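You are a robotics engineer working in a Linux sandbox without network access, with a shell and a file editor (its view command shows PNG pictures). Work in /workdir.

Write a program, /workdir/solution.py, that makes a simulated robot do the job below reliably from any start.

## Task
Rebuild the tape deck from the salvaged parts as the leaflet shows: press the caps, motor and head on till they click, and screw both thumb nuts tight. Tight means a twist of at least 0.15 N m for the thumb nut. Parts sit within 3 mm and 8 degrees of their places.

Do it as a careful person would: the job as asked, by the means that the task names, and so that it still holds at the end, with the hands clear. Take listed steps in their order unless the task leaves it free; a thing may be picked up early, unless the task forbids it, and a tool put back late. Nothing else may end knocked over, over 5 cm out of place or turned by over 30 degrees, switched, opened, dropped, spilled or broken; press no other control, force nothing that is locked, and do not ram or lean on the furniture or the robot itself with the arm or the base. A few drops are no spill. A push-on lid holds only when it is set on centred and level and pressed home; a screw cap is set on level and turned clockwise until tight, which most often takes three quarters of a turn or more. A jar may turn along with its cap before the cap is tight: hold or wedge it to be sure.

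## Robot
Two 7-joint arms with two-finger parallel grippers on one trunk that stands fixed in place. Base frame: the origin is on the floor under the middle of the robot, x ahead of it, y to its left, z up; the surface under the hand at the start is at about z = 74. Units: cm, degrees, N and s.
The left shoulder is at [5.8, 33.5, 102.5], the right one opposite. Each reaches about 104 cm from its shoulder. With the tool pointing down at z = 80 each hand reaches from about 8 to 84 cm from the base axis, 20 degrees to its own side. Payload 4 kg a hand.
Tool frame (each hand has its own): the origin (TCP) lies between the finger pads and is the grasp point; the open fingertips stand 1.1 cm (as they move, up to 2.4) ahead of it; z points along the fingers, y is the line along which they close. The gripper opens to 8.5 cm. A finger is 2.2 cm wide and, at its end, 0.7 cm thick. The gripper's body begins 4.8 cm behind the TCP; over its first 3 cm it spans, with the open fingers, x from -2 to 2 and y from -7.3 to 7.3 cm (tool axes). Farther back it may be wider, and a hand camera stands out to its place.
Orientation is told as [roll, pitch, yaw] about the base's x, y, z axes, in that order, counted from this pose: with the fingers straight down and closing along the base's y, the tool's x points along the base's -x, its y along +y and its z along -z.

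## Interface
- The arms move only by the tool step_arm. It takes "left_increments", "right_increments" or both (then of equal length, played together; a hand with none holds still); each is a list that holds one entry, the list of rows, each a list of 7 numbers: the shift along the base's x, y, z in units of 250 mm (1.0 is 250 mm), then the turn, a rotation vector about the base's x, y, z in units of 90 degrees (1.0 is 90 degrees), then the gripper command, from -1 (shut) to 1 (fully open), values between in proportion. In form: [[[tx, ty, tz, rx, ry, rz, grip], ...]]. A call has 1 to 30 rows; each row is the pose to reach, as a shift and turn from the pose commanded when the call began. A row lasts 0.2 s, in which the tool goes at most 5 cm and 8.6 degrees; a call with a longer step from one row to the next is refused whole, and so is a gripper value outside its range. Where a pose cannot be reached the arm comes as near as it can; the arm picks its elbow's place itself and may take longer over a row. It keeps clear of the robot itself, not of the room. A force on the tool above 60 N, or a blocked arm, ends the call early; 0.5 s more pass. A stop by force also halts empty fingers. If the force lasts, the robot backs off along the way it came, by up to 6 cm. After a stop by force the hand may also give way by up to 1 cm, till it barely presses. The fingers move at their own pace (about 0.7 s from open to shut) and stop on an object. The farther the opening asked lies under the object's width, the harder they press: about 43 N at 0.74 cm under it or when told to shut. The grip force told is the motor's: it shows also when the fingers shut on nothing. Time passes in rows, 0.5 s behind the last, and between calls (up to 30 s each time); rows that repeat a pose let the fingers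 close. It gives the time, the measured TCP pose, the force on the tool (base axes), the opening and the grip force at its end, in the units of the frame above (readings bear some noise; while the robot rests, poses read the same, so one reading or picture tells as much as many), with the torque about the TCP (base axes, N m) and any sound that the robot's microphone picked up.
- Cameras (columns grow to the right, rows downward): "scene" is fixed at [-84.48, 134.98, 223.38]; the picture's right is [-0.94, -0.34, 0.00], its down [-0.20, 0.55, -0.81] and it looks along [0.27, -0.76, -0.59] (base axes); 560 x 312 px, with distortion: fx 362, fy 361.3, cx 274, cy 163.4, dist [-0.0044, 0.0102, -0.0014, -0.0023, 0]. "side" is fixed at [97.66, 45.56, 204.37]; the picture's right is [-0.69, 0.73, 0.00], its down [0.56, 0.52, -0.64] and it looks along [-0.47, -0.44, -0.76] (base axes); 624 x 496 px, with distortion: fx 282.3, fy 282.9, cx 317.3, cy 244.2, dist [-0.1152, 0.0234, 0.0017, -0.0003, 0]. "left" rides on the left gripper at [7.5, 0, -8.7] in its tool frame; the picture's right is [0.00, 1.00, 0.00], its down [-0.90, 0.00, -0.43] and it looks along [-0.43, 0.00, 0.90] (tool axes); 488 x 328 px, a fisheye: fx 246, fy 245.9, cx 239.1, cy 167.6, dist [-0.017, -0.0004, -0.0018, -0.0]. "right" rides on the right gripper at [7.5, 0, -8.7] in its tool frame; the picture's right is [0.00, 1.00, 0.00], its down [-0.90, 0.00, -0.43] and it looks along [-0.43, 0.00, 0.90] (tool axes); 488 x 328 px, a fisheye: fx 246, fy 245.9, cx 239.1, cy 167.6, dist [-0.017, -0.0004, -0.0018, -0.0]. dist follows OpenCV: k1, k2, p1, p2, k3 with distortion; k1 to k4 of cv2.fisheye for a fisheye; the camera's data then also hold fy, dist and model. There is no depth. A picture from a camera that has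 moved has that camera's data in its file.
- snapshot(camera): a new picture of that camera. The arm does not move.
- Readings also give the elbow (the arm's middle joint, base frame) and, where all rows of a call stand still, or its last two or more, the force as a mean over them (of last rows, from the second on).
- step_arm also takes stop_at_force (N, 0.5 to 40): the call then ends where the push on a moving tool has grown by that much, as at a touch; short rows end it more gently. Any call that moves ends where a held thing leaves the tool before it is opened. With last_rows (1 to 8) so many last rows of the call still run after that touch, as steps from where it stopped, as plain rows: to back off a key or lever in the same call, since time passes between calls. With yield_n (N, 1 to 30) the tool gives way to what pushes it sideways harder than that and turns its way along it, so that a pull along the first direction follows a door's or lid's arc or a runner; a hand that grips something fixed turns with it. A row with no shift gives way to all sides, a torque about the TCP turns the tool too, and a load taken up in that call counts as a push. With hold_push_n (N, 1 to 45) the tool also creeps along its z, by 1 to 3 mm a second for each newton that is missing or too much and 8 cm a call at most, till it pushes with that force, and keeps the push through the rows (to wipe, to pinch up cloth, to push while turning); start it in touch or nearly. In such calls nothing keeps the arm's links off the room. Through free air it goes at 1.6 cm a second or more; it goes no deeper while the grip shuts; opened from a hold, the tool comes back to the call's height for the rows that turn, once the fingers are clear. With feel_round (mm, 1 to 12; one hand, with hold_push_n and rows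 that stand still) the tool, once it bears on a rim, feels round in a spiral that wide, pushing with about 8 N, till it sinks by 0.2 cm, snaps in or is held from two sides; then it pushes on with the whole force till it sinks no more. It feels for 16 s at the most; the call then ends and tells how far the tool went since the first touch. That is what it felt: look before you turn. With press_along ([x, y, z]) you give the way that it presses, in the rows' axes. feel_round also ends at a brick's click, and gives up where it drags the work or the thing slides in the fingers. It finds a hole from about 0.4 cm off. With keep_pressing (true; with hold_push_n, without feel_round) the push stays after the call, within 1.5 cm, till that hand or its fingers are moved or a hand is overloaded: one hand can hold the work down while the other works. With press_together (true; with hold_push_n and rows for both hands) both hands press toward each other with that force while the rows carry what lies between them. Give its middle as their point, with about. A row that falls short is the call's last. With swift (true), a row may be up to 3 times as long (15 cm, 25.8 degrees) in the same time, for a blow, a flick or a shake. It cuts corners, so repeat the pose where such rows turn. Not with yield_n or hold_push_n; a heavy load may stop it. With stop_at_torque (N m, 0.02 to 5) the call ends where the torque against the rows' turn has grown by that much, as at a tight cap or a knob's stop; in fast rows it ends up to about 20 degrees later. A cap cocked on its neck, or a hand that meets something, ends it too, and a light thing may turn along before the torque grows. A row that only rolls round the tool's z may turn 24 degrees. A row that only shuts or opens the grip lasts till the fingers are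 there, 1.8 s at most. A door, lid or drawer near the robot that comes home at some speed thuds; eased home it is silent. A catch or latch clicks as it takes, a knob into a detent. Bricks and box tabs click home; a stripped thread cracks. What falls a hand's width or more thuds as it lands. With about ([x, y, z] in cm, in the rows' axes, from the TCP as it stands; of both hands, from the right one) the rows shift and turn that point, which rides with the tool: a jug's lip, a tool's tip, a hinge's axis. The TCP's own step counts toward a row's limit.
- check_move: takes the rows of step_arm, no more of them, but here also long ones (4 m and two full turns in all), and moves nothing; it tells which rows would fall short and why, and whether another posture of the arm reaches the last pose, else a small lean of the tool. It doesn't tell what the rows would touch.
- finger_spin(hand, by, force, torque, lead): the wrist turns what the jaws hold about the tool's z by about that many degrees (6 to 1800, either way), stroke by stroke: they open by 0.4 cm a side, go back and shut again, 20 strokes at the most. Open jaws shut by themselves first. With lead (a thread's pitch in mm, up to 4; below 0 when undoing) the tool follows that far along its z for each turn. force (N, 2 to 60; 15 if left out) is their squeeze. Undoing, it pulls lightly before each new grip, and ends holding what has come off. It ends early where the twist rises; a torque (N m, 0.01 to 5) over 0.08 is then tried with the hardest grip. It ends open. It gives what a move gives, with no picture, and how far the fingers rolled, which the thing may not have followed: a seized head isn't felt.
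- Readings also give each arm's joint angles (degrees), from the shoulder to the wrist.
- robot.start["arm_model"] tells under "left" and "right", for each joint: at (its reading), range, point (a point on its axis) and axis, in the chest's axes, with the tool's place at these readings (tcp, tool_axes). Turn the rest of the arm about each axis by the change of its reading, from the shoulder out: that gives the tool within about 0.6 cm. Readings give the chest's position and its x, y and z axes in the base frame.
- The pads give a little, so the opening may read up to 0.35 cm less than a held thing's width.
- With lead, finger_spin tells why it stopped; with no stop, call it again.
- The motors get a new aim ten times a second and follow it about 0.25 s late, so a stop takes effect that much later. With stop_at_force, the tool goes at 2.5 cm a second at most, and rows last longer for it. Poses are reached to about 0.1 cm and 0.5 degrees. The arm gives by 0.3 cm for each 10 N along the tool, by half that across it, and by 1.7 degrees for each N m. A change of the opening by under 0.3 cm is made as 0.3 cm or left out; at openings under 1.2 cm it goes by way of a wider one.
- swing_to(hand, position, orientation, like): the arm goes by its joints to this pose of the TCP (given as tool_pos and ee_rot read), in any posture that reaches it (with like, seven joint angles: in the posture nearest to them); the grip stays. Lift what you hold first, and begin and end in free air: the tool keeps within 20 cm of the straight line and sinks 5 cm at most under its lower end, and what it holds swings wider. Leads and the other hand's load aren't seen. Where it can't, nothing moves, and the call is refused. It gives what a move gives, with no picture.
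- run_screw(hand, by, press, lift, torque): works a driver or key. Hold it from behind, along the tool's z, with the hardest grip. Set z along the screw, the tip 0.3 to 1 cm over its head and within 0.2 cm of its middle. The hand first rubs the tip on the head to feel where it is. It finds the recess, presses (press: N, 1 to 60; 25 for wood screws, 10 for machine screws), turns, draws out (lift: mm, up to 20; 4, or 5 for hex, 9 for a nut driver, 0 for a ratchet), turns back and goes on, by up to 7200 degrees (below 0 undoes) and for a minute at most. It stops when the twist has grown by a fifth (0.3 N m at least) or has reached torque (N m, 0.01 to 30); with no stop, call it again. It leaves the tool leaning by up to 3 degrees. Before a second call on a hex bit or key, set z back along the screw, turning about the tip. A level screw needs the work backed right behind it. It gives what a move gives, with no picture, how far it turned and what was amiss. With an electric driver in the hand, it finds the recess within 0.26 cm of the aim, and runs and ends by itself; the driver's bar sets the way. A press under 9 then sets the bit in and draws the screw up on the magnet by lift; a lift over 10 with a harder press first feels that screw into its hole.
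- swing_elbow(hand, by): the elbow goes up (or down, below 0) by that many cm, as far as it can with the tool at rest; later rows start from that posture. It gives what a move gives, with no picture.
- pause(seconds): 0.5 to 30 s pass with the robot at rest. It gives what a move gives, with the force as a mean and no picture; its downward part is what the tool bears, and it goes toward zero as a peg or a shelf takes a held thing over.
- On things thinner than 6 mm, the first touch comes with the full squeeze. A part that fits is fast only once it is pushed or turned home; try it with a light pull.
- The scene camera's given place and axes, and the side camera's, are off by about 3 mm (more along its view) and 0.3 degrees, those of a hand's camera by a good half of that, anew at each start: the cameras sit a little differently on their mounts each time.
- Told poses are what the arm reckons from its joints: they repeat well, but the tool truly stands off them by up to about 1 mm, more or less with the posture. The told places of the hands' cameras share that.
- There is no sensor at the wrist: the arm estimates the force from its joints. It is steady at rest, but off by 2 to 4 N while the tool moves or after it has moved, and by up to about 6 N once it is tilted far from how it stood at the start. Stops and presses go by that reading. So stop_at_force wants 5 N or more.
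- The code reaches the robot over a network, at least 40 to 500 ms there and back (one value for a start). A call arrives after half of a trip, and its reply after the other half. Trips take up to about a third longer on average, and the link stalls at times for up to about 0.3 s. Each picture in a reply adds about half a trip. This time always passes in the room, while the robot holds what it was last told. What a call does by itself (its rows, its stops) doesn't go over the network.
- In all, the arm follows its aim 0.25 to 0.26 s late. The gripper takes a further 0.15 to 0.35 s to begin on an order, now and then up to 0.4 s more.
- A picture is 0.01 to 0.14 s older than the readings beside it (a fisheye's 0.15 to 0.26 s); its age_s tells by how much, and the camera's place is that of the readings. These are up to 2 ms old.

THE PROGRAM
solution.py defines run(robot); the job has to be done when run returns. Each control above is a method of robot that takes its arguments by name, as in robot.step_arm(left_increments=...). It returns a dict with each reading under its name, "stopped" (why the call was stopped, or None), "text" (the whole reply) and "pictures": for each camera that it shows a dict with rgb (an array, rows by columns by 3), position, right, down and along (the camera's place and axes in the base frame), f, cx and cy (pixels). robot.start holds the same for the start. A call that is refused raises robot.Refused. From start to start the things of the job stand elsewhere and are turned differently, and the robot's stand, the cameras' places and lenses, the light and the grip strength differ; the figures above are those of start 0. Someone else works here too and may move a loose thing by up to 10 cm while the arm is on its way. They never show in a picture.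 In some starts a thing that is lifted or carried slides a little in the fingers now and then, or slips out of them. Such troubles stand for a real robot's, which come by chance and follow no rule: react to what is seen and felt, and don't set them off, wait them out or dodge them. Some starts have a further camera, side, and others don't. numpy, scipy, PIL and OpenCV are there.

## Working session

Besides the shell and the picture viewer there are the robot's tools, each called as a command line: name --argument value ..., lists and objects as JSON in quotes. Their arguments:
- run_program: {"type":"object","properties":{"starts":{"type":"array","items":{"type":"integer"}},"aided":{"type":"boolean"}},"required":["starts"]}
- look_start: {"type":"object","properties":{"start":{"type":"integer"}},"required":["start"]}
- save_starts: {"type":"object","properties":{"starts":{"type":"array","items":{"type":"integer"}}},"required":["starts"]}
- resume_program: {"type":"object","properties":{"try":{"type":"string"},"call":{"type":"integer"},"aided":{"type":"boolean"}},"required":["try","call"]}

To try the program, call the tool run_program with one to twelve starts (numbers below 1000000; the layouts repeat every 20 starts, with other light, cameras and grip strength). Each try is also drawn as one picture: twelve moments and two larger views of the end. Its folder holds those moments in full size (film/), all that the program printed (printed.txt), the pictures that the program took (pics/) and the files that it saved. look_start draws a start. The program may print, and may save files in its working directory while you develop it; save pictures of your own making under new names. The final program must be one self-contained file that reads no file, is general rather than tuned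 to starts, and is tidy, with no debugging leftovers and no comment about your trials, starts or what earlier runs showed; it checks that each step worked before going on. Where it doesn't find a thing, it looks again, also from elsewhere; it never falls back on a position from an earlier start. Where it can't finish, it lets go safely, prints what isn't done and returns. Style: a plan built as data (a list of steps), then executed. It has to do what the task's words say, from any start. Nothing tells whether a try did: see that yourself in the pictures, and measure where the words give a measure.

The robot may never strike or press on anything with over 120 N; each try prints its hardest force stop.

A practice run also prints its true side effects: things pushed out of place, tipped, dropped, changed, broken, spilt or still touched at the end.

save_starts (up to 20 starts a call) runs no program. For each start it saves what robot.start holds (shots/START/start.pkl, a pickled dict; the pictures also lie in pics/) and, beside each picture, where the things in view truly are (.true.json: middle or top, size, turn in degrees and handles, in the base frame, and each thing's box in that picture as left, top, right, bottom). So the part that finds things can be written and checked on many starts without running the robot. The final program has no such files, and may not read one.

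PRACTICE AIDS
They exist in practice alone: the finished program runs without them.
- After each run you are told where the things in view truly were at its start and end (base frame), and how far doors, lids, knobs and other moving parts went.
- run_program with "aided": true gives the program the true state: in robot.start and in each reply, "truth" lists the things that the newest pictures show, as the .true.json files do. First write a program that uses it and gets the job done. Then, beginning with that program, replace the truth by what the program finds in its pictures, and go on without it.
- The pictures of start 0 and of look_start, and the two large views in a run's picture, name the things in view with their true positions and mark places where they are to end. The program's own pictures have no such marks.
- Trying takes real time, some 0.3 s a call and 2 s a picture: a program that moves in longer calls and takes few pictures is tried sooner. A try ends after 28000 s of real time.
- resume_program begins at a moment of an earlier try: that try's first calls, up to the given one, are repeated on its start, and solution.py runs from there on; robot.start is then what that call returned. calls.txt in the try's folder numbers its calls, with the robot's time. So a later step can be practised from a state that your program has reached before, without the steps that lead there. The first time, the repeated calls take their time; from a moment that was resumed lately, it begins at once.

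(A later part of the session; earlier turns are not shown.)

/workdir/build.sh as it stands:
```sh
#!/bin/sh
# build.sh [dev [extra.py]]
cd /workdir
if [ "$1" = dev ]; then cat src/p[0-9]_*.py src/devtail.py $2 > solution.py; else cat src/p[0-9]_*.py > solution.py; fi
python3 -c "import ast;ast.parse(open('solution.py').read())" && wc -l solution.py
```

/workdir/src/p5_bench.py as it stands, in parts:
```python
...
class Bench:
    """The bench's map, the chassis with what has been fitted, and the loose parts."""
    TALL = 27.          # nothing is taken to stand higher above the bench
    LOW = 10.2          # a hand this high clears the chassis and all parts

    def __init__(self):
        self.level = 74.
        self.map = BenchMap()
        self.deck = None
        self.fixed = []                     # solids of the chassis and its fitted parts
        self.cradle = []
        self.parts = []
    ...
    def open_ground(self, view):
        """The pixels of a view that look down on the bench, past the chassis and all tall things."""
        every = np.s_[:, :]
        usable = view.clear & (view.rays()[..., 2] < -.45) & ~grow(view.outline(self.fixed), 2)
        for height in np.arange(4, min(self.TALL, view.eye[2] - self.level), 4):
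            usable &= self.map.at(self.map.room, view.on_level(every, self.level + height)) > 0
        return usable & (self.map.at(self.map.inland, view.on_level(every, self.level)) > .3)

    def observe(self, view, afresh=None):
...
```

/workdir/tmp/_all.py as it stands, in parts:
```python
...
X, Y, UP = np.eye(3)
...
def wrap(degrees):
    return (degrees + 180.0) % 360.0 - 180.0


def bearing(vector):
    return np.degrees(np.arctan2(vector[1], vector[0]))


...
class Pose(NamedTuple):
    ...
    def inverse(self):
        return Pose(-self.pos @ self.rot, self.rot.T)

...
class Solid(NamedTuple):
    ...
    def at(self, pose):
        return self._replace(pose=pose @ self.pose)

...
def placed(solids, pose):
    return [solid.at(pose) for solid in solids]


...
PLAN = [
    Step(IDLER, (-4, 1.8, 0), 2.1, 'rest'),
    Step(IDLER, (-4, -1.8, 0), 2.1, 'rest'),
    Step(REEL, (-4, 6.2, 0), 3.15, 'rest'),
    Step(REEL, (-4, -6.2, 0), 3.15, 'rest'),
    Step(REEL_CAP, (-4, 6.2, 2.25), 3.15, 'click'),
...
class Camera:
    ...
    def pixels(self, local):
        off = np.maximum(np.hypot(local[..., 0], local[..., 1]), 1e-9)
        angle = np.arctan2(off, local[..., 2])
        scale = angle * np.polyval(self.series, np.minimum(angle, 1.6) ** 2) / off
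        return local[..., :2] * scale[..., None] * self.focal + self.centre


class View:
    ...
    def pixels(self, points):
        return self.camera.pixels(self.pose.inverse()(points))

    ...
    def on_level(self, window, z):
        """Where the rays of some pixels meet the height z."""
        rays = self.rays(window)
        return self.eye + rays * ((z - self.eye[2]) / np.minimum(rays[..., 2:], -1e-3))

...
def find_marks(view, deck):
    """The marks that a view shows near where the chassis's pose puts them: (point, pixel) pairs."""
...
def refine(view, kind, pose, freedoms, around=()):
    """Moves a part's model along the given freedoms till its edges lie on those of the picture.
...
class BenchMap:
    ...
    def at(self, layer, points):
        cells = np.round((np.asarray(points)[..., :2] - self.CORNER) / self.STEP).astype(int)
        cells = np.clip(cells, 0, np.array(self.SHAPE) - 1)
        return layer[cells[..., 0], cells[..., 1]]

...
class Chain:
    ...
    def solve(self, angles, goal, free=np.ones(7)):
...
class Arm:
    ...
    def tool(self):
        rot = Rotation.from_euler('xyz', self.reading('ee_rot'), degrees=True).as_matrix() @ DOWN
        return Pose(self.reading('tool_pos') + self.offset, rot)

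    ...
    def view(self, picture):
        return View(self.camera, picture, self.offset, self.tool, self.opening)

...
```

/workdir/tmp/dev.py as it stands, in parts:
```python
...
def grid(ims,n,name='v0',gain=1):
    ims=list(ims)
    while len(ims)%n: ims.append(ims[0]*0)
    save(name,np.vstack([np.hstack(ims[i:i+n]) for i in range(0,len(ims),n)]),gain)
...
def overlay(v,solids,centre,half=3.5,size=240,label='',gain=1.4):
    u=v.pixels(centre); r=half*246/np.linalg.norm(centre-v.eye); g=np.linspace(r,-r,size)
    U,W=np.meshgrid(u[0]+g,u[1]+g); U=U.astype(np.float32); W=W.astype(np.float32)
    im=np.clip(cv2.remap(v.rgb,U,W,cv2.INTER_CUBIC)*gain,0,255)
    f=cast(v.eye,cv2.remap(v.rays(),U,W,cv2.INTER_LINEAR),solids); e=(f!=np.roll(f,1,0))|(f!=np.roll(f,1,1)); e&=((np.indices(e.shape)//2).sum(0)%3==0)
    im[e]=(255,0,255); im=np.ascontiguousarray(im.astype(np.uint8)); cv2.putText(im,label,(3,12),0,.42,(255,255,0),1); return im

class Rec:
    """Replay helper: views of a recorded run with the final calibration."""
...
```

run_program --starts '[1,2,3,4,7,18]' --aided true

```text
start 1: the program ran to its end; ended at 170 s after 76 calls; force stops 0; side effects: none; picture: runs/013_start1/film.png
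truly, at the start (base frame, cm): reel table middle [35.0, 34.8, 75.1], turned 100.0 degrees; idler gear middle [60.9, 16.7, 75.0], turned -94.0 degrees; guide roller middle [31.5, 10.5, 75.2], turned 155.0 degrees; reel table middle [45.1, 31.1, 75.1], turned 108.0 degrees; idler gear middle [65.1, 33.8, 75.0], turned 101.0 degrees; guide roller middle [31.5, -41.0, 75.2], turned 61.0 degrees; cam gear middle [42.4, 41.0, 75.0], turned -18.0 degrees; capstan flywheel middle [43.2, -34.2, 75.1], turned 5.0 degrees; pinch roller middle [55.8, -15.3, 75.0], turned -15.0 degrees; lower drum middle [44.2, -17.3, 74.9], turned -154.0 degrees; upper drum middle [59.1, -22.7, 74.8], turned -40.0 degrees; cross brace middle [57.5, 34.0, 75.8], turned -90.0 degrees; loading motor middle [36.3, 49.5, 75.2], turned 49.0 degrees; audio head middle [32.8, -22.3, 74.8], turned -155.0 degrees; drum cap middle [61.9, -13.3, 74.7], turned -75.0 degrees; reel cap middle [27.5, 27.0, 74.6], turned 66.0 degrees
truly, at the end (base frame, cm): reel table middle [35.0, 34.8, 75.1], turned 100.0 degrees; idler gear middle [60.9, 16.7, 75.0], turned -94.0 degrees; guide roller middle [31.5, 10.5, 75.2], turned 155.0 degrees; reel table middle [45.1, 31.1, 75.1], turned 108.0 degrees; idler gear middle [65.1, 33.8, 75.0], turned 101.0 degrees; guide roller middle [31.5, -41.0, 75.2], turned 61.0 degrees; cam gear middle [42.4, 41.0, 75.0], turned -18.0 degrees; capstan flywheel middle [43.2, -34.2, 75.1], turned 5.0 degrees; pinch roller middle [55.8, -15.3, 75.0], turned -15.0 degrees; lower drum middle [44.2, -17.3, 74.9], turned -154.0 degrees; upper drum middle [59.1, -22.7, 74.8], turned -40.0 degrees; cross brace middle [57.5, 34.0, 75.8], turned -90.0 degrees; loading motor middle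 [36.3, 49.5, 75.2], turned 49.0 degrees; audio head middle [32.8, -22.3, 74.8], turned -155.0 degrees; drum cap middle [61.9, -13.3, 74.7], turned -75.0 degrees; reel cap middle [27.5, 27.0, 74.6], turned 66.0 degrees
[47.03  5.1  76.62] 0.008933182121625013 [(array([0.14, 0.03, 0.03]), array([ 0.12,  0.13,  0.05, -0.16,  0.02,  0.09])), (array([-0.14, -0.03, -0.03]), array([-0.1 , -0.08,  0.13, -0.2 ,  0.29, -0.01]))]
COUNT motor [(array([36.22, 49.7 , 75.27]), 46), (array([ 95.09, -54.83,  75.27]), 68), (array([100.19, -59.01,  75.27]), 183)]
things [(array([ 69.12, -15.69]), np.float64(1.2)), (array([73.02, 25.01]), np.float64(0.7)), (array([ 97.75, -61.  ]), np.float64(1.0)), (array([ 94.24, -57.93]), np.float64(0.8)), (array([ 53.06, -64.4 ]), np.float64(0.7)), (array([ 90.19, -33.62]), np.float64(0.5))]
calls 76 pics 20 cpu 13 real 126

start 2: the program ran to its end; ended at 180 s after 76 calls; force stops 0; side effects: none; picture: runs/013_start2/film.png
truly, at the start (base frame, cm): reel table middle [34.8, -3.9, 75.1], turned 174.0 degrees; idler gear middle [48.7, 12.9, 75.0], turned -82.0 degrees; guide roller middle [49.6, -28.6, 75.2], turned -122.0 degrees; reel table middle [41.0, 30.6, 75.1], turned -140.0 degrees; idler gear middle [43.4, 17.7, 75.0], turned -85.0 degrees; guide roller middle [54.9, -53.0, 75.2], turned -169.0 degrees; cam gear middle [56.2, 22.7, 75.0], turned -18.0 degrees; capstan flywheel middle [38.9, -30.3, 75.1], turned 152.0 degrees; pinch roller middle [63.0, -50.8, 75.0], turned -149.0 degrees; lower drum middle [50.9, -38.1, 74.9], turned 9.0 degrees; upper drum middle [64.5, -37.6, 74.8], turned -139.0 degrees; cross brace middle [62.5, 19.0, 75.8], turned -90.0 degrees; loading motor middle [81.3, 15.0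, 75.2], turned 80.0 degrees; audio head middle [38.5, -54.5, 74.8], turned 170.0 degrees; drum cap middle [66.2, -15.8, 74.7], turned 150.0 degrees; reel cap middle [50.6, 7.1, 74.6], turned -47.0 degrees
truly, at the end (base frame, cm): reel table middle [34.8, -3.9, 75.1], turned 174.0 degrees; idler gear middle [48.7, 12.9, 75.0], turned -82.0 degrees; guide roller middle [49.6, -28.6, 75.2], turned -122.0 degrees; reel table middle [41.0, 30.6, 75.1], turned -140.0 degrees; idler gear middle [43.4, 17.7, 75.0], turned -85.0 degrees; guide roller middle [54.9, -53.0, 75.2], turned -169.0 degrees; cam gear middle [56.2, 22.7, 75.0], turned -18.0 degrees; capstan flywheel middle [38.9, -30.3, 75.1], turned 152.0 degrees; pinch roller middle [63.0, -50.8, 75.0], turned -149.0 degrees; lower drum middle [50.9, -38.1, 74.9], turned 9.0 degrees; upper drum middle [64.5, -37.6, 74.8], turned -139.0 degrees; cross brace middle [62.5, 19.0, 75.8], turned -90.0 degrees; loading motor middle [81.3, 15.0, 75.2], turned 80.0 degrees; audio head middle [38.5, -54.5, 74.8], turned 170.0 degrees; drum cap middle [66.2, -15.8, 74.7], turned 150.0 degrees; reel cap middle [50.6, 7.1, 74.6], turned -47.0 degrees
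[ 52.06 -10.    76.61] 0.14695840900570648 [(array([-0.08,  0.04, -0.  ]), array([ 0.1 ,  0.04, -0.09,  0.  ,  0.14, -0.08])), (array([ 0.08, -0.04,  0.  ]), array([-0.02, -0.04, -0.08,  0.13, -0.02, -0.15]))]
COUNT motor [(array([81.54, 15.27, 75.26]), 49), (array([ 98.98, -70.1 ,  75.26]), 67)]
COUNT cam gear []
COUNT lower drum [(array([56.64, 22.43, 74.91]), 47), (array([ 50.85, -38.05,  74.91]), 42)]
things [(array([76.48, -0.45]), np.float64(0.6)), (array([ 71.95, -41.06]), np.float64(0.7)), (array([ 73.29, -42.03]), np.float64(0.4)), (array([102.26, -75.83]), np.float64(1.1)), (array([ 98.68, -73.29]), np.float64(0.8))]
calls 76 pics 20 cpu 14 real 134

start 3: the program ran to its end; ended at 169 s after 76 calls; force stops 0; side effects: none; picture: runs/013_start3/film.png
truly, at the start (base frame, cm): reel table middle [35.1, 32.6, 75.1], turned -32.0 degrees; idler gear middle [31.9, -3.9, 75.0], turned -109.0 degrees; guide roller middle [35.6, -17.0, 75.2], turned -93.0 degrees; reel table middle [44.8, 30.9, 75.1], turned -69.0 degrees; idler gear middle [40.9, 46.0, 75.0], turned 174.0 degrees; guide roller middle [34.5, -13.1, 75.2], turned 68.0 degrees; cam gear middle [32.2, 43.0, 75.0], turned -29.0 degrees; capstan flywheel middle [30.4, -39.0, 75.1], turned 58.0 degrees; pinch roller middle [41.7, -13.1, 75.0], turned -105.0 degrees; lower drum middle [55.2, -17.1, 74.9], turned -162.0 degrees; upper drum middle [66.3, -21.1, 74.8], turned 73.0 degrees; cross brace middle [57.5, 34.0, 75.8], turned -90.0 degrees; loading motor middle [52.9, 48.6, 75.2], turned -64.0 degrees; audio head middle [30.8, 4.1, 74.8], turned -44.0 degrees; drum cap middle [57.7, -30.4, 74.7], turned -12.0 degrees; reel cap middle [60.5, 5.6, 74.6], turned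 61.0 degrees
truly, at the end (base frame, cm): reel table middle [35.1, 32.6, 75.1], turned -32.0 degrees; idler gear middle [31.9, -3.9, 75.0], turned -109.0 degrees; guide roller middle [35.6, -17.0, 75.2], turned -93.0 degrees; reel table middle [44.8, 30.9, 75.1], turned -69.0 degrees; idler gear middle [40.9, 46.0, 75.0], turned 174.0 degrees; guide roller middle [34.5, -13.1, 75.2], turned 68.0 degrees; cam gear middle [32.2, 43.0, 75.0], turned -29.0 degrees; capstan flywheel middle [30.4, -39.0, 75.1], turned 58.0 degrees; pinch roller middle [41.7, -13.1, 75.0], turned -105.0 degrees; lower drum middle [55.2, -17.1, 74.9], turned -162.0 degrees; upper drum middle [66.3, -21.1, 74.8], turned 73.0 degrees; cross brace middle [57.5, 34.0, 75.8], turned -90.0 degrees; loading motor middle [52.9, 48.6, 75.2], turned -64.0 degrees; audio head middle [30.8, 4.1, 74.8], turned -44.0 degrees; drum cap middle [57.7, -30.4, 74.7], turned -12.0 degrees; reel cap middle [60.5, 5.6, 74.6], turned 61.0 degrees
[47.08  5.02 76.6 ] 0.000874384632903854 [(array([ 0.01, -0.07, -0.03]), array([ 0.07, -0.07,  0.09,  0.04,  0.04,  0.01])), (array([-0.01,  0.07,  0.03]), array([-0.17, -0.07, -0.11, -0.25,  0.1 ,  0.08]))]
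COUNT motor [(array([53.1 , 48.53, 75.25]), 38), (array([ 73.25, -14.54,  75.25]), 170), (array([ 94.4 , -54.95,  75.25]), 70)]
things [(array([64.87, 24.88]), np.float64(0.7)), (array([82.34, 28.86]), np.float64(0.5)), (array([ 97.01, -61.01]), np.float64(1.0)), (array([ 94.25, -58.49]), np.float64(0.8)), (array([ 99.63, -58.06]), np.float64(0.9)), (array([ 90.18, -33.79]), np.float64(0.6)), (array([ 53.21, -64.19]), np.float64(0.7)), (array([ 99.36, -60.4 ]), np.float64(0.6)), (array([ 89.8 , -47.74]), np.float64(0.6))]
calls 76 pics 20 cpu 14 real 131

start 4: the program ran to its end; ended at 160 s after 76 calls; force stops 0; side effects: none; picture: runs/013_start4/film.png
truly, at the start (base frame, cm): reel table middle [48.9, 16.4, 75.1], turned -176.0 degrees; idler gear middle [65.5, 21.9, 75.0], turned -62.0 degrees; guide roller middle [48.9, 0.6, 75.2], turned -175.0 degrees; reel table middle [47.1, 27.4, 75.1], turned -51.0 degrees; idler gear middle [77.8, 1.1, 75.0], turned 119.0 degrees; guide roller middle [63.0, -25.3, 75.2], turned -116.0 degrees; cam gear middle [47.5, 41.1, 75.0], turned -43.0 degrees; capstan flywheel middle [55.2, -33.3, 75.1], turned -177.0 degrees; pinch roller middle [55.5, -18.3, 75.0], turned -1.0 degrees; lower drum middle [44.7, -17.7, 74.9], turned 6.0 degrees; upper drum middle [70.4, -41.8, 74.8], turned 178.0 degrees; cross brace middle [72.5, 29.0, 75.8], turned -90.0 degrees; loading motor middle [56.3, 25.8, 75.2], turned 141.0 degrees; audio head middle [51.8, -25.3, 74.8], turned -101.0 degrees; drum cap middle [69.9, -32.3, 74.7], turned -47.0 degrees; reel cap middle [40.7, 21.8, 74.6], turned -13.0 degrees
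truly, at the end (base frame, cm): reel table middle [48.9, 16.4, 75.1], turned -176.0 degrees; idler gear middle [65.5, 21.9, 75.0], turned -62.0 degrees; guide roller middle [48.9, 0.6, 75.2], turned -175.0 degrees; reel table middle [47.1, 27.4, 75.1], turned -51.0 degrees; idler gear middle [77.8, 1.1, 75.0], turned 119.0 degrees; guide roller middle [63.0, -25.3, 75.2], turned -116.0 degrees; cam gear middle [47.5, 41.1, 75.0], turned -43.0 degrees; capstan flywheel middle [55.2, -33.3, 75.1], turned -177.0 degrees; pinch roller middle [55.5, -18.3, 75.0], turned -1.0 degrees; lower drum middle [44.7, -17.7, 74.9], turned 6.0 degrees; upper drum middle [70.4, -41.8, 74.8], turned 178.0 degrees; cross brace middle [72.5, 29.0, 75.8], turned -90.0 degrees; loading motor middle [56.3, 25.8, 75.2], turned 141.0 degrees; audio head middle [51.8, -25.3, 74.8], turned -101.0 degrees; drum cap middle [69.9, -32.3, 74.7], turned -47.0 degrees; thumb nut middle [51.6, -47.8, 74.7], turned 54.0 degrees
[61.98  0.05 76.61] 0.006663600526447747 [(array([-0.03,  0.02, -0.01]), array([ 0.17,  0.15, -0.13, -0.08,  0.06, -0.17])), (array([ 0.03, -0.02,  0.01]), array([ 0.09,  0.1 , -0.4 , -0.1 ,  0.14,  0.15]))]
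COUNT motor [(array([56.24, 25.91, 75.26]), 39), (array([108.31, -61.44,  75.26]), 81), (array([112.12, -65.31,  75.26]), 158)]
things [(array([81.51, 13.96]), np.float64(0.6)), (array([ 87.56, -27.18]), np.float64(0.7)), (array([85.55, 15.45]), np.float64(0.7)), (array([89.5 , 17.32]), np.float64(0.7)), (array([111.77, -59.78]), np.float64(0.9))]
calls 76 pics 20 cpu 13 real 119

start 7: the program ran to its end; ended at 175 s after 76 calls; force stops 0; side effects: none; picture: runs/013_start7/film.png
truly, at the start (base frame, cm): reel table middle [28.1, 10.5, 75.1], turned 17.0 degrees; idler gear middle [72.7, 14.5, 75.0], turned -78.0 degrees; guide roller middle [49.3, -46.2, 75.2], turned 164.0 degrees; reel table middle [43.3, 17.5, 75.1], turned 158.0 degrees; idler gear middle [65.7, 27.7, 75.0], turned -33.0 degrees; guide roller middle [34.6, -8.1, 75.2], turned 46.0 degrees; cam gear middle [39.8, 27.5, 75.0], turned 162.0 degrees; capstan flywheel middle [31.6, -17.3, 75.1], turned 31.0 degrees; pinch roller middle [48.7, -40.1, 75.0], turned -162.0 degrees; lower drum middle [38.9, -31.8, 74.9], turned 17.0 degrees; upper drum middle [36.4, -42.6, 74.8], turned -38.0 degrees; cross brace middle [57.5, 19.0, 75.8], turned -90.0 degrees; loading motor middle [28.5, -6.9, 75.2], turned 167.0 degrees; audio head middle [47.2, -29.9, 74.8], turned 136.0 degrees; drum cap middle [30.8, -33.1, 74.7], turned -20.0 degrees; reel cap middle [53.5, 14.3, 74.6], turned -21.0 degrees
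truly, at the end (base frame, cm): reel table middle [28.1, 10.5, 75.1], turned 17.0 degrees; idler gear middle [72.7, 14.5, 75.0], turned -78.0 degrees; guide roller middle [49.3, -46.2, 75.2], turned 164.0 degrees; reel table middle [43.3, 17.5, 75.1], turned 158.0 degrees; idler gear middle [65.7, 27.7, 75.0], turned -33.0 degrees; guide roller middle [34.6, -8.1, 75.2], turned 46.0 degrees; cam gear middle [39.8, 27.5, 75.0], turned 162.0 degrees; capstan flywheel middle [31.6, -17.3, 75.1], turned 31.0 degrees; pinch roller middle [48.7, -40.1, 75.0], turned -162.0 degrees; lower drum middle [38.9, -31.8, 74.9], turned 17.0 degrees; upper drum middle [36.4, -42.6, 74.8], turned -38.0 degrees; cross brace middle [57.5, 19.0, 75.8], turned -90.0 degrees; loading motor middle [28.5, -6.9, 75.2], turned 167.0 degrees; audio head middle [47.2, -29.9, 74.8], turned 136.0 degrees; drum cap middle [30.8, -33.1, 74.7], turned -20.0 degrees; thumb nut middle [53.0, -34.4, 74.7], turned 27.0 degrees
[47.08 -9.81 76.6 ] 0.09512706283888515 [(array([ 0.14, -0.  ,  0.01]), array([ 0.05,  0.19,  0.04, -0.04, -0.13, -0.24])), (array([-0.14,  0.  , -0.01]), array([ 0.15,  0.17, -0.1 , -0.19,  0.12,  0.07]))]
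COUNT motor [(array([28.35, -6.7 , 75.25]), 47), (array([ 96.49, -74.91,  75.25]), 67), (array([ 94.36, -70.09,  75.25]), 63)]
things [(array([ 68.67, -38.15]), np.float64(1.0)), (array([70.69,  3.38]), np.float64(0.6)), (array([72.21,  3.83]), np.float64(0.5)), (array([ 85.53, -39.19]), np.float64(0.6))]
calls 76 pics 20 cpu 14 real 134

start 18: the program ran to its end; ended at 175 s after 76 calls; force stops 0; side effects: none; picture: runs/013_start18/film.png
truly, at the start (base frame, cm): reel table middle [30.7, 10.0, 75.1], turned -31.0 degrees; idler gear middle [40.9, 25.0, 75.0], turned -51.0 degrees; guide roller middle [43.8, -26.7, 75.2], turned 171.0 degrees; reel table middle [29.1, 27.5, 75.1], turned -158.0 degrees; idler gear middle [47.8, 14.5, 75.0], turned 53.0 degrees; guide roller middle [48.0, -56.3, 75.2], turned 142.0 degrees; cam gear middle [51.0, 31.7, 75.0], turned 50.0 degrees; capstan flywheel middle [59.1, -34.7, 75.1], turned -98.0 degrees; pinch roller middle [50.8, -26.6, 75.0], turned -74.0 degrees; lower drum middle [31.0, -0.1, 74.9], turned -179.0 degrees; upper drum middle [59.0, -23.4, 74.8], turned -37.0 degrees; cross brace middle [57.5, 24.0, 75.8], turned -90.0 degrees; loading motor middle [39.8, 18.9, 75.2], turned 156.0 degrees; audio head middle [36.2, -24.5, 74.8], turned -179.0 degrees; drum cap middle [52.2, -40.9, 74.7], turned -111.0 degrees; reel cap middle [62.1, -4.6, 74.6], turned -62.0 degrees
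truly, at the end (base frame, cm): reel table middle [30.7, 10.0, 75.1], turned -31.0 degrees; idler gear middle [40.9, 25.0, 75.0], turned -51.0 degrees; guide roller middle [43.8, -26.7, 75.2], turned 171.0 degrees; reel table middle [29.1, 27.5, 75.1], turned -158.0 degrees; idler gear middle [47.8, 14.5, 75.0], turned 53.0 degrees; guide roller middle [48.0, -56.3, 75.2], turned 142.0 degrees; cam gear middle [51.0, 31.7, 75.0], turned 50.0 degrees; capstan flywheel middle [59.1, -34.7, 75.1], turned -98.0 degrees; pinch roller middle [50.8, -26.6, 75.0], turned -74.0 degrees; lower drum middle [31.0, -0.1, 74.9], turned -179.0 degrees; upper drum middle [59.0, -23.4, 74.8], turned -37.0 degrees; cross brace middle [57.5, 24.0, 75.8], turned -90.0 degrees; loading motor middle [39.8, 18.9, 75.2], turned 156.0 degrees; audio head middle [36.2, -24.5, 74.8], turned -179.0 degrees; drum cap middle [52.2, -40.9, 74.7], turned -111.0 degrees; reel cap middle [62.1, -4.6, 74.6], turned -62.0 degrees
[47.01 -4.93 76.6 ] 0.019266114278375986 [(array([ 0.07,  0.05, -0.  ]), array([ 0.03,  0.05, -0.2 , -0.05, -0.09,  0.12])), (array([-0.07, -0.05,  0.  ]), array([-0.13,  0.12,  0.25, -0.  ,  0.09,  0.  ]))]
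COUNT motor [(array([39.7 , 18.85, 75.25]), 39), (array([ 97.44, -70.42,  75.25]), 67)]
things [(array([72.83, 21.01]), np.float64(0.5)), (array([ 65.45, -19.42]), np.float64(0.7)), (array([ 98.09, -65.37]), np.float64(0.9)), (array([ 95.13, -64.19]), np.float64(0.8)), (array([100.01, -68.02]), np.float64(0.7)), (array([ 89.99, -43.4 ]), np.float64(0.5)), (array([ 89.73, -57.35]), np.float64(0.6)), (array([ 94.01, -67.49]), np.float64(1.0))]
calls 76 pics 20 cpu 14 real 125
```

```bash
cd /workdir && python3 - <<'E'
p='/workdir/src/p5_bench.py'; s=open(p).read()
s=s.replace("""        return usable & (self.map.at(self.map.inland, view.on_level(every, self.level)) > .3)
""","""        ground = view.on_level(every, self.level)
        return (usable & (self.map.at(self.map.inland, ground) > .3)
                & (np.linalg.norm(ground - self.deck.pos, axis=-1) < self.RANGE))
""")
s=s.replace("""    LOW = 10.2 ""","""    RANGE = 67.         # parts are sought this far round the chassis
    LOW = 10.2 """)
open(p,'w').write(s)
E
./build.sh dev
```

```text
1597 solution.py
```

run_program --starts '[0]' --aided true

```text
start 0: the program ran to its end; ended at 1643 s after 965 calls; force stops 0; side effects: none; picture: runs/014_start0/film.png
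truly, at the start (base frame, cm): reel table middle [75.7, 16.1, 75.1], turned -100.0 degrees; idler gear middle [46.5, 18.4, 75.0], turned -99.0 degrees; guide roller middle [46.6, -17.0, 75.2], turned 2.0 degrees; reel table middle [55.1, 45.6, 75.1], turned 100.0 degrees; idler gear middle [51.8, 33.3, 75.0], turned 48.0 degrees; guide roller middle [44.1, -26.2, 75.2], turned 83.0 degrees; cam gear middle [53.1, 24.2, 75.0], turned 92.0 degrees; capstan flywheel middle [59.0, -27.9, 75.1], turned -60.0 degrees; pinch roller middle [56.9, -38.0, 75.0], turned -31.0 degrees; lower drum middle [48.4, 0.5, 74.9], turned 85.0 degrees; upper drum middle [75.8, -21.1, 74.8], turned -11.0 degrees; cross brace middle [72.5, 34.0, 75.8], turned -90.0 degrees; loading motor middle [66.7, 40.2, 75.2], turned 113.0 degrees; audio head middle [44.6, -8.7, 74.8], turned -3.0 degrees; drum cap middle [48.4, 10.2, 74.7], turned -37.0 degrees; reel cap middle [45.9, 48.2, 74.6], turned -59.0 degrees
truly, at the end (base frame, cm): reel table middle [58.0, 11.2, 77.7], turned -98.0 degrees; idler gear middle [58.1, 6.8, 77.6], turned -100.0 degrees; guide roller middle [46.6, -17.0, 75.2], turned 2.0 degrees; reel table middle [58.0, -1.2, 77.7], turned 100.0 degrees; idler gear middle [58.0, 3.2, 77.6], turned 48.0 degrees; guide roller middle [44.1, -26.2, 75.2], turned 83.0 degrees; cam gear middle [67.4, 14.5, 77.6], turned 99.0 degrees; capstan flywheel middle [59.0, -27.9, 75.1], turned -60.0 degrees; pinch roller middle [56.9, -38.0, 75.0], turned -31.0 degrees; lower drum middle [48.4, 0.5, 74.9], turned 85.0 degrees; upper drum middle [75.8, -21.1, 74.8], turned -11.0 degrees; cross brace middle [72.5, 34.0, 75.8], turned -90.0 degrees; loading motor middle [62.0, 15.5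, 78.4], turned -57.0 degrees; audio head middle [44.6, -8.7, 74.8], turned -3.0 degrees; drum cap middle [48.4, 10.2, 74.7], turned -37.0 degrees; reel cap middle [58.0, -1.2, 79.5], turned -59.0 degrees
motor: no clear way leads there
   # 258 step_arm stopped in row 3 (left hand): it sank and bears again, or is held from two sides; the commanded pose is now the measured one ['the left tool went since the first touch: [-0.26, -0.01, -0.66]']
FELT 0.0, 115.9]
right_elbow: [7.89, -34.19, 144.5]
left joints allow a turn about the tool's z of: [350.0, -70.0]
the left tool went since the first touch: [-0.26, -0.01, -0.66]
chest position: [-0.0, -0.02, 102.47]
chest axes: [[1.0, 0.0, 0.0], [0.0, 1.0, 0.0], [0.0, 0.0, 1.0]]
stopped in row 3 (left hand): it sank and bears again, or is held from two sides; the commanded pose is now the measured one
cam gear: the arm fell short
cam gear: it is not on its seat
cam gear: it was not found
cam gear: it was not found
cam gear: it was not found
cam gear: it was not found
cam gear: it was not found
cam gear: it was not found
cam gear: it was not found
cam gear: it was not found
Not done: cam gear, flywheel, audio head, pinch roller, guide roller, guide roller, lower drum, upper drum, drum cap, cross brace, thumb nut, thumb nut
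calls 965 pics 242 cpu 92 real 984
```

```bash
cd /workdir && cat runs/014_start0/trace.txt
```

```text
73 plan idler gear at [46.46 18.62 75.  ] lean 0: left final pick (90, 0) held [0.   0.   3.17] open 3.1 put (90, 0) [58.12  6.93 79.76] cruise 83.9 0.1s
78 plan idler gear at [46.53 18.45 75.  ] lean 0: left final pick (90, 0) held [0.   0.   3.17] open 3.1 put (90, 0) [58.12  6.93 79.76] cruise 83.9 0.1s
90 idler gear l seat d=[-0.03 -0.   -0.02] F=[-4.1 -2.4  4.8] 
95 idler gear l touch d=[ 0.1  -0.05 -0.  ] F=[ 0.1 -1.7 -1. ] 
95 plan idler gear at [51.73 33.53 75.  ] lean 0: left final pick (90, 0) held [0.   0.   3.17] open 3.1 put (90, 0) [58.12  3.33 79.76] cruise 85.4 0.1s
100 plan idler gear at [51.77 33.36 75.  ] lean 0: left final pick (90, 0) held [0.   0.   3.17] open 3.1 put (90, 0) [58.12  3.33 79.76] cruise 85.4 0.1s
109 idler gear l seat d=[-0.02  0.01  0.01] F=[-2.2 -0.4  4.2] 
114 idler gear l touch d=[ 0.03  0.01 -0.03] F=[ 0.7 -0.9 -0.7] 
114 plan reel table at [75.78 16.37 75.1 ] lean 0: left stage pick (105, 15) held [-0.39  0.    3.6 ] open 3.7 put (105, 15) [61.98 28.17 77.58] cruise 81.1 1.3s
119 plan reel table at [75.77 16.19 75.1 ] lean 0: left stage pick (105, 15) held [-0.39  0.    3.6 ] open 3.7 put (105, 15) [61.98 28.17 77.58] cruise 81.1 1.3s
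130 plan reel table at [62.16 27.54 75.1 ] lean 0: left final pick (105, 0) held [0.   0.   3.45] open 3.7 put (105, 0) [58.12 11.33 80.04] cruise 88.7 0.1s
135 plan reel table at [62.23 27.52 75.1 ] lean 0: left final pick (105, 0) held [0.   0.   3.45] open 3.7 put (105, 0) [58.12 11.33 80.04] cruise 88.7 0.1s
147 reel table l seat d=[-0.06 -0.03 -0.01] F=[-1.3 -2.3 -1.5] 
152 reel table l touch d=[ 0.02 -0.01 -0.01] F=[ 1.2 -0.9 -2.3] 
152 plan reel table at [54.96 45.64 75.1 ] lean 0: left final pick (105, 0) held [0.   0.   3.45] open 3.7 put (105, 0) [58.12 -1.07 80.04] cruise 88.7 0.1s
157 plan reel table at [55.09 45.62 75.1 ] lean 0: left final pick (105, 0) held [0.   0.   3.45] open 3.7 put (105, 0) [58.12 -1.07 80.04] cruise 88.7 0.1s
169 reel table l seat d=[-0.03 -0.04 -0.02] F=[-3.1 -2.3  7.3] 
174 reel table l touch d=[-0.05 -0.03 -0.01] F=[-0.2 -1.9 -0.2] 
174 plan reel cap at [61.31 44.63 74.64] lean 0: left final pick (105, 0) held [0.   0.   2.67] open 3.1 put (105, 0) [58.12 11.33 81.51] cruise 87.9 0.1s
179 plan reel cap at [61.32 44.62 74.64] lean 0: left final pick (105, 0) held [0.   0.   2.67] open 3.1 put (105, 0) [58.12 11.33 81.51] cruise 87.9 0.1s
191 reel cap l seat d=[-0.08 -0.06  0.16] F=[-4.7 -2.6  6.7] 
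196 reel cap l touch d=[0.02 0.   0.12] F=[-0.2 -0.6 -0.9] 
197 reel cap l press20 d=[ 0.05  0.01 -0.02] F=[-4.7  1.5 20.2] snap
197 plan reel cap at [45.89 48.35 74.64] lean 0: left final pick (105, 0) held [0.   0.   2.67] open 3.1 put (105, 0) [58.12 -1.07 81.51] cruise 84.4 0.4s
203 plan reel cap at [45.91 48.3  74.64] lean 0: left final pick (105, 0) held [0.   0.   2.67] open 3.1 put (105, 0) [58.12 -1.07 81.51] cruise 84.4 0.4s
215 reel cap l seat d=[-0.05 -0.07  0.11] F=[-3.5 -0.1  8.2] 
220 reel cap l touch d=[ 0.06 -0.11  0.14] F=[ 0.3 -1.4 -0.3] 
221 reel cap l press20 d=[ 0.11 -0.07 -0.03] F=[-6.1  2.2 20.1] snap
221 plan motor at [66.75 40.43 75.24] lean 90: left stage pick (-60, -30) held [-1.54  0.    2.77] open 4.0 put (-100, 60) [64.34 36.02 76.71] cruise 78.9 0.4s
223 plan motor at [66.75 40.43 75.24] lean 90: left stage pick (-60, -30) held [-1.54  0.    2.77] open 4.0 put (-100, 60) [64.34 36.02 76.71] cruise 78.9 0.4s
228 plan motor at [66.64 40.42 75.24] lean 90: left stage pick (-67, -35) held [-1.45  0.    2.9 ] open 4.0 put (-87, 55) [64.69 36.09 76.85] cruise 80.3 0.6s
239 plan motor at [64.58 37.65 75.79] lean 0: left final pick (-87, 0) held [0.   0.   3.38] open 4.0 put (-60, 0) [62.12 15.73 79.97] cruise 82.7 0.1s
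245 plan motor at [64.57 37.85 75.79] lean 0: left final pick (-90, 0) held [0.   0.   3.38] open 4.0 put (-60, 0) [62.12 15.73 79.97] cruise 82.7 0.1s
257 motor l seat d=[0.03 0.02 0.82] F=[-0.5 -0.4 -0.2] 
259 motor l seat2 d=[-0.18 -0.01  0.12] F=[-3.6 -1.4  8.3] 
264 motor l touch d=[ 0.03 -0.02  0.13] F=[-0.5 -0.5 -1. ] 
265 motor l press20 d=[ 0.12 -0.01  0.11] F=[-7.9  1.9 19.4] 
266 motor l press32 d=[ 0.14  0.02 -0.  ] F=[-11.7   2.8  32.2] snap
266 plan cam gear at [53.11 24.27 75.05] lean 0: left final pick (-60, 0) held [0.   0.   3.56] open 3.2 put (-60, 0) [67.52 14.63 80.16] cruise 87.9 0.1s
267 plan cam gear at [53.11 24.27 75.05] lean 0: left final pick (-60, 0) held [0.   0.   3.56] open 3.2 put (-60, 0) [67.52 14.63 80.16] cruise 87.9 0.1s
272 plan cam gear at [53.24 24.26 75.05] lean 0: left final pick (-60, 0) held [0.   0.   3.56] open 3.2 put (-60, 0) [67.52 14.63 80.16] cruise 87.9 0.1s
282 cam gear l seat d=[-0.07 -0.08 -0.03] F=[-6.4 -3.   4.8] 
```

```bash
cd /workdir/tmp && cat >> dev.py <<'E'
def calls(r,a,b):
    for n in range(a,b+1):
        k,kw,L=r.R['calls'][n-1]
        if k=='snapshot': print(n,'snap',kw['camera']); continue
        h=kw.get('hand') or ('left' if 'left_increments' in kw else 'right')
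        rows=kw.get(h+'_increments',[[]])[0]
        print(n,k[:5],h[0],len(rows),np.array(rows[-1])*[25,25,25,90,90,90,1] if rows else '',{x:y for x,y in kw.items() if x not in ('hand','like',h+'_increments','position','orientation')},'->',np.array(L[h+'_tool_pos']),np.array(L[h+'_ee_rot']),'F',np.array(L[h+'_force']),'w',L[h+'_width'],'q',np.round(L[h+'_joint angles']).astype(int),(L['stopped'] or '')[25:60],L.get('heard',''))
E
python3 -c "
from dev import *
r=Rec('014'); calls(r,263,268); calls(r,278,289)
ims=[]
for n in (238,245,250,256):
    m=min(k for k in r.views if k>=n-1); v=r.views[m]; print(m,[t for t in v.truth if 'motor' in t['name']][0]['centre'],v.tool.pos); ims.append(v.rgb[::-1,::-1])
grid(ims,2,gain=1.3)
"
```

```text
263 step_ l 2 [ 0.23 -0.04  0.57  0.4   0.11 -0.   -0.78] {} -> [62.09 15.82 82.94] [  0.    0.1 -60. ] F [ 0.2 -1.  -0.3] w 0.88 q [  21   49    8   72   -7   59 -132]  
264 step_ l 15 [-0.02 -0.01 -1.64 -0.09 -0.05 -0.   -0.78] {'stop_at_force': 7} -> [62.1  15.79 81.93] [  0.    0.1 -60. ] F [-0.5 -0.5 -1. ] w 0.88 q [  21   50    8   73   -8   58 -132] and): the force on the tool changed 
265 step_ l 8 [ 0.    0.    0.    0.    0.    0.   -0.78] {'hold_push_n': 20} -> [62.19 15.8  81.91] [  0.   0. -60.] F [-7.9  1.9 19.4] w 0.92 q [  21   50    8   72   -8   58 -132]  
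266 step_ l 8 [ 0.    0.    0.    0.    0.    0.   -0.78] {'hold_push_n': 32} -> [62.21 15.83 81.8 ] [  0.2  -0.2 -60. ] F [-11.7   2.8  32.2] w 0.95 q [  21   50    9   73   -8   58 -132]  snap
267 step_ l 3 [ 0.    0.    4.81  0.    0.    0.   -0.78] {} -> [62.18 15.85 84.54] [  0.1   0.  -60. ] F [ 2.2 -0.6 -2.8] w 0.88 q [  22   48    9   71   -8   61 -132]  
268 step_ l 2 [ 0.    0.    2.06  0.    0.    0.   -0.78] {} -> [62.13 15.8  86.51] [  0.1   0.  -60. ] F [-1.1 -1.1 -2. ] w 0.88 q [  22   46   10   70   -8   64 -132]  
278 step_ l 7 [14.26 -9.6   0.01 -0.4  -0.11  0.1  -1.  ] {} -> [67.49 14.76 87.81] [  0.1  -0.1 -60.1] F [ 1.  -0.7 -3.3] w 1.67 q [  17   54    3   52   -2   74 -135]  
279 step_ l 5 [ 0.01 -0.1  -4.9   0.04  0.14  0.1  -1.  ] {} -> [67.45 14.66 82.95] [  0.   -0.1 -60.1] F [ 0.2 -2.8 -3.4] w 1.67 q [  17   56    1   56   -1   68 -136]  
280 step_ l 2 [ 0.05 -0.   -0.04  0.09  0.05  0.1  -1.  ] {} -> [67.5  14.65 82.89] [  0.   -0.1 -60.1] F [-0.6 -0.9 -1.9] w 1.67 q [  17   56    1   56   -1   68 -136]  
281 snap left
282 step_ l 17 [-0.    0.01 -3.08  0.09  0.05  0.1  -1.  ] {'stop_at_force': 12} -> [67.43 14.58 80.18] [ -0.1  -0.1 -59.6] F [-6.4 -3.   4.8] w 1.67 q [  17   58    2   57   -2   65 -136]  
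283 step_ l 2 [ 0.    0.    0.    0.    0.    0.   -0.39] {} -> [67.43 14.59 80.18] [ -0.2  -0.1 -59.6] F [-0.4 -2.1 -1.9] w 2.55 q [  17   58    2   57   -2   65 -136]  
284 step_ l 3 [ 0.    0.    2.12  0.    0.    0.   -0.39] {} -> [67.54 14.62 81.97] [ -0.1  -0.1 -59.6] F [ 0.6 -1.9 -1.7] w 2.55 q [  17   57    2   56   -2   67 -136]  
285 step_ l 2 [ 0.    0.    0.    0.    0.    0.   -0.78] {} -> [67.54 14.62 81.97] [ -0.1  -0.1 -59.6] F [ 0.6 -1.8 -1.7] w 0.95 q [  17   57    2   56   -2   67 -136]  
286 step_ l 2 [-0.07  0.09  0.33  0.14 -0.04 -0.   -0.78] {} -> [67.47 14.74 82.23] [ -0.1  -0.1 -59.6] F [ 0.5 -2.4 -1.5] w 0.95 q [  17   57    2   56   -2   67 -136]  
287 step_ l 15 [ 0.   -0.03 -1.63  0.14 -0.04 -0.   -0.78] {'stop_at_force': 7} -> [67.51 14.73 81.07] [  0.    0.3 -59.6] F [-0.9 -0.4  4.6] w 0.95 q [  17   58    2   56   -2   66 -136]  
288 step_ l 4 [ 0.01 -0.01  3.    0.    0.    0.   -0.78] {} -> [67.48 14.76 83.64] [  0.    0.4 -59.6] F [ 0.6 -2.3 -2.4] w 0.95 q [  18   56    2   55   -2   69 -136]  
289 step_ l 2 [ 0.    0.    2.97  0.    0.    0.   -0.78] {} -> [67.5  14.65 86.59] [  0.    0.3 -59.6] F [ 1.  -1.1 -1.8] w 0.95 q [  18   54    3   53   -2   73 -136]  
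245 [64.6, 37.7, 75.8] [64.54 37.58 83.4 ]
245 [64.6, 37.7, 75.8] [64.54 37.58 83.4 ]
249 [64.5, 37.7, 75.8] [64.6  37.91 77.36]
256 [62.2, 15.6, 79.5] [62.12 15.81 81.12]
```

View /workdir/tmp/v0.png

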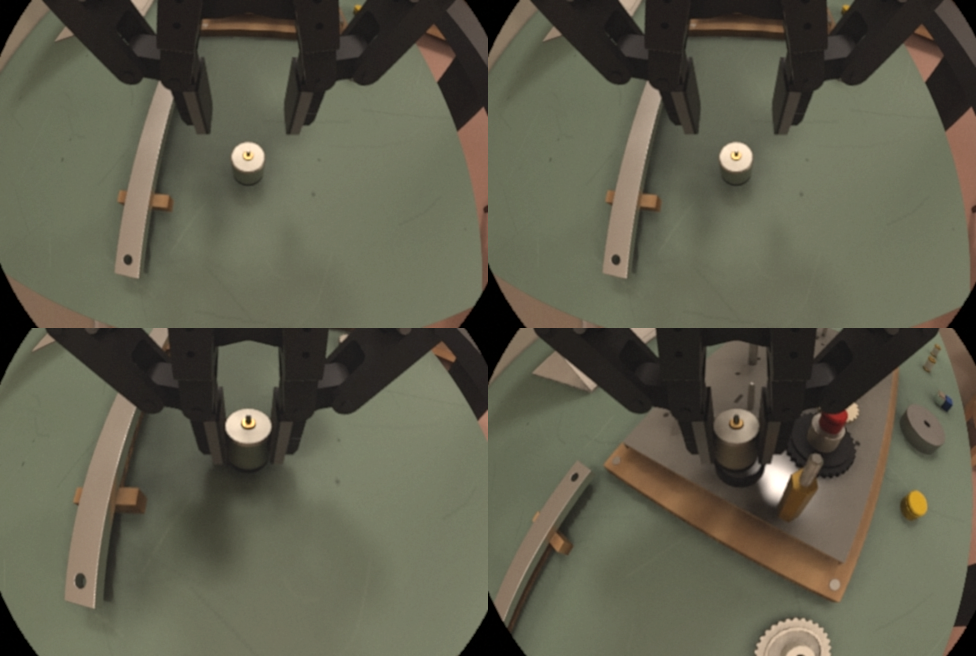

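```bash
cd /workdir/tmp && cat > hov.py <<'E'
from dev import *
import sys
for run in sys.argv[1:]:
  r=Rec(run); ims=[]
  print(r.deck.pos,r.R['cams'])
  for N in r.R['notes']:
    if N['tag']!='seat': continue
    st=PLAN[N['step']]; ns=[k for k in r.views if k<=N['n']]; v=r.views[max(ns)]; v0=r.views[sorted(ns)[-2]]; held=Pose(*N['held'])
    m=find_marks(v,r.deck); off=[]
    for p,u in m:
        q=r.deck(p); J=np.array([v.pixels(q+.1*X)-v.pixels(q),v.pixels(q+.1*Y)-v.pixels(q)]).T*10; off.append(np.linalg.solve(J,u-v.pixels(q)))
    off=np.array(off); res=[]
    for w in (v0,v):
        P=w.tool@held; z=np.zeros(3); Q=refine(w,st.kind,P,[(.04*w.tool.rot[:,0],z),(.04*w.tool.rot[:,1],z)]); res.append(w.tool.inverse()(Q.pos)-held.pos)
        ims.append(overlay(w,placed(st.kind.solids,Q),Q(UP),3,150))
    print(f"{st.kind.name:12s}{N['arm'][0]} yaw {wrap(bearing(v.tool.rot[:,1])-90):4.0f} marks {len(m):2d}",np.median(off,0) if len(m) else None,off.std(0) if len(m) else None,'inhand',res[0][:2],res[1][:2],'d',N['tool'][0]-N['goal'][0])
grid(ims,10)
E
python3 hov.py 014
```

```text
[62.12  5.13 76.59] {'left': (array([ 0.01, -0.05, -0.3 ,  0.08, -0.05, -0.13]), array([-0.04, -0.19]), array([ 0.05, -0.08,  0.01])), 'right': (array([ 0.24,  0.08, -0.09, -0.19, -0.1 ,  0.01]), array([-0.06, -0.16]), array([-0.05,  0.08, -0.01]))}
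idler gear  l yaw   90 marks 10 [-0.01  0.01] [0.01 0.01] inhand [-0.02  0.04] [ 0.   -0.01] d [-0.03 -0.   -0.02]
idler gear  l yaw   90 marks 10 [0.   0.02] [0.01 0.02] inhand [ 0.03 -0.  ] [ 0.03 -0.  ] d [-0.02  0.01  0.01]
reel table  l yaw  105 marks 10 [-0.02 -0.01] [0.01 0.01] inhand [ 0.   -0.03] [-0.03 -0.03] d [-0.06 -0.03 -0.01]
reel table  l yaw  105 marks 10 [0.02 0.02] [0.01 0.02] inhand [-0.02 -0.05] [-0.02 -0.07] d [-0.03 -0.04 -0.02]
reel cap    l yaw  105 marks  9 [-0.02  0.04] [0.02 0.02] inhand [-0.03 -0.07] [ 0.02 -0.07] d [-0.08 -0.06  0.16]
reel cap    l yaw  105 marks 10 [0.   0.03] [0.02 0.02] inhand [-0.04 -0.07] [ 0.06 -0.08] d [-0.05 -0.07  0.11]
motor       l yaw  -60 marks  2 [ 0.01 -0.06] [0.01 0.02] inhand [-0.01  0.02] [-0.07  0.08] d [0.03 0.02 0.82]
cam gear    l yaw  -60 marks  2 [-0.03 -0.02] [0.   0.01] inhand [-0.03  0.11] [0.03 0.1 ] d [-0.07 -0.08 -0.03]
```

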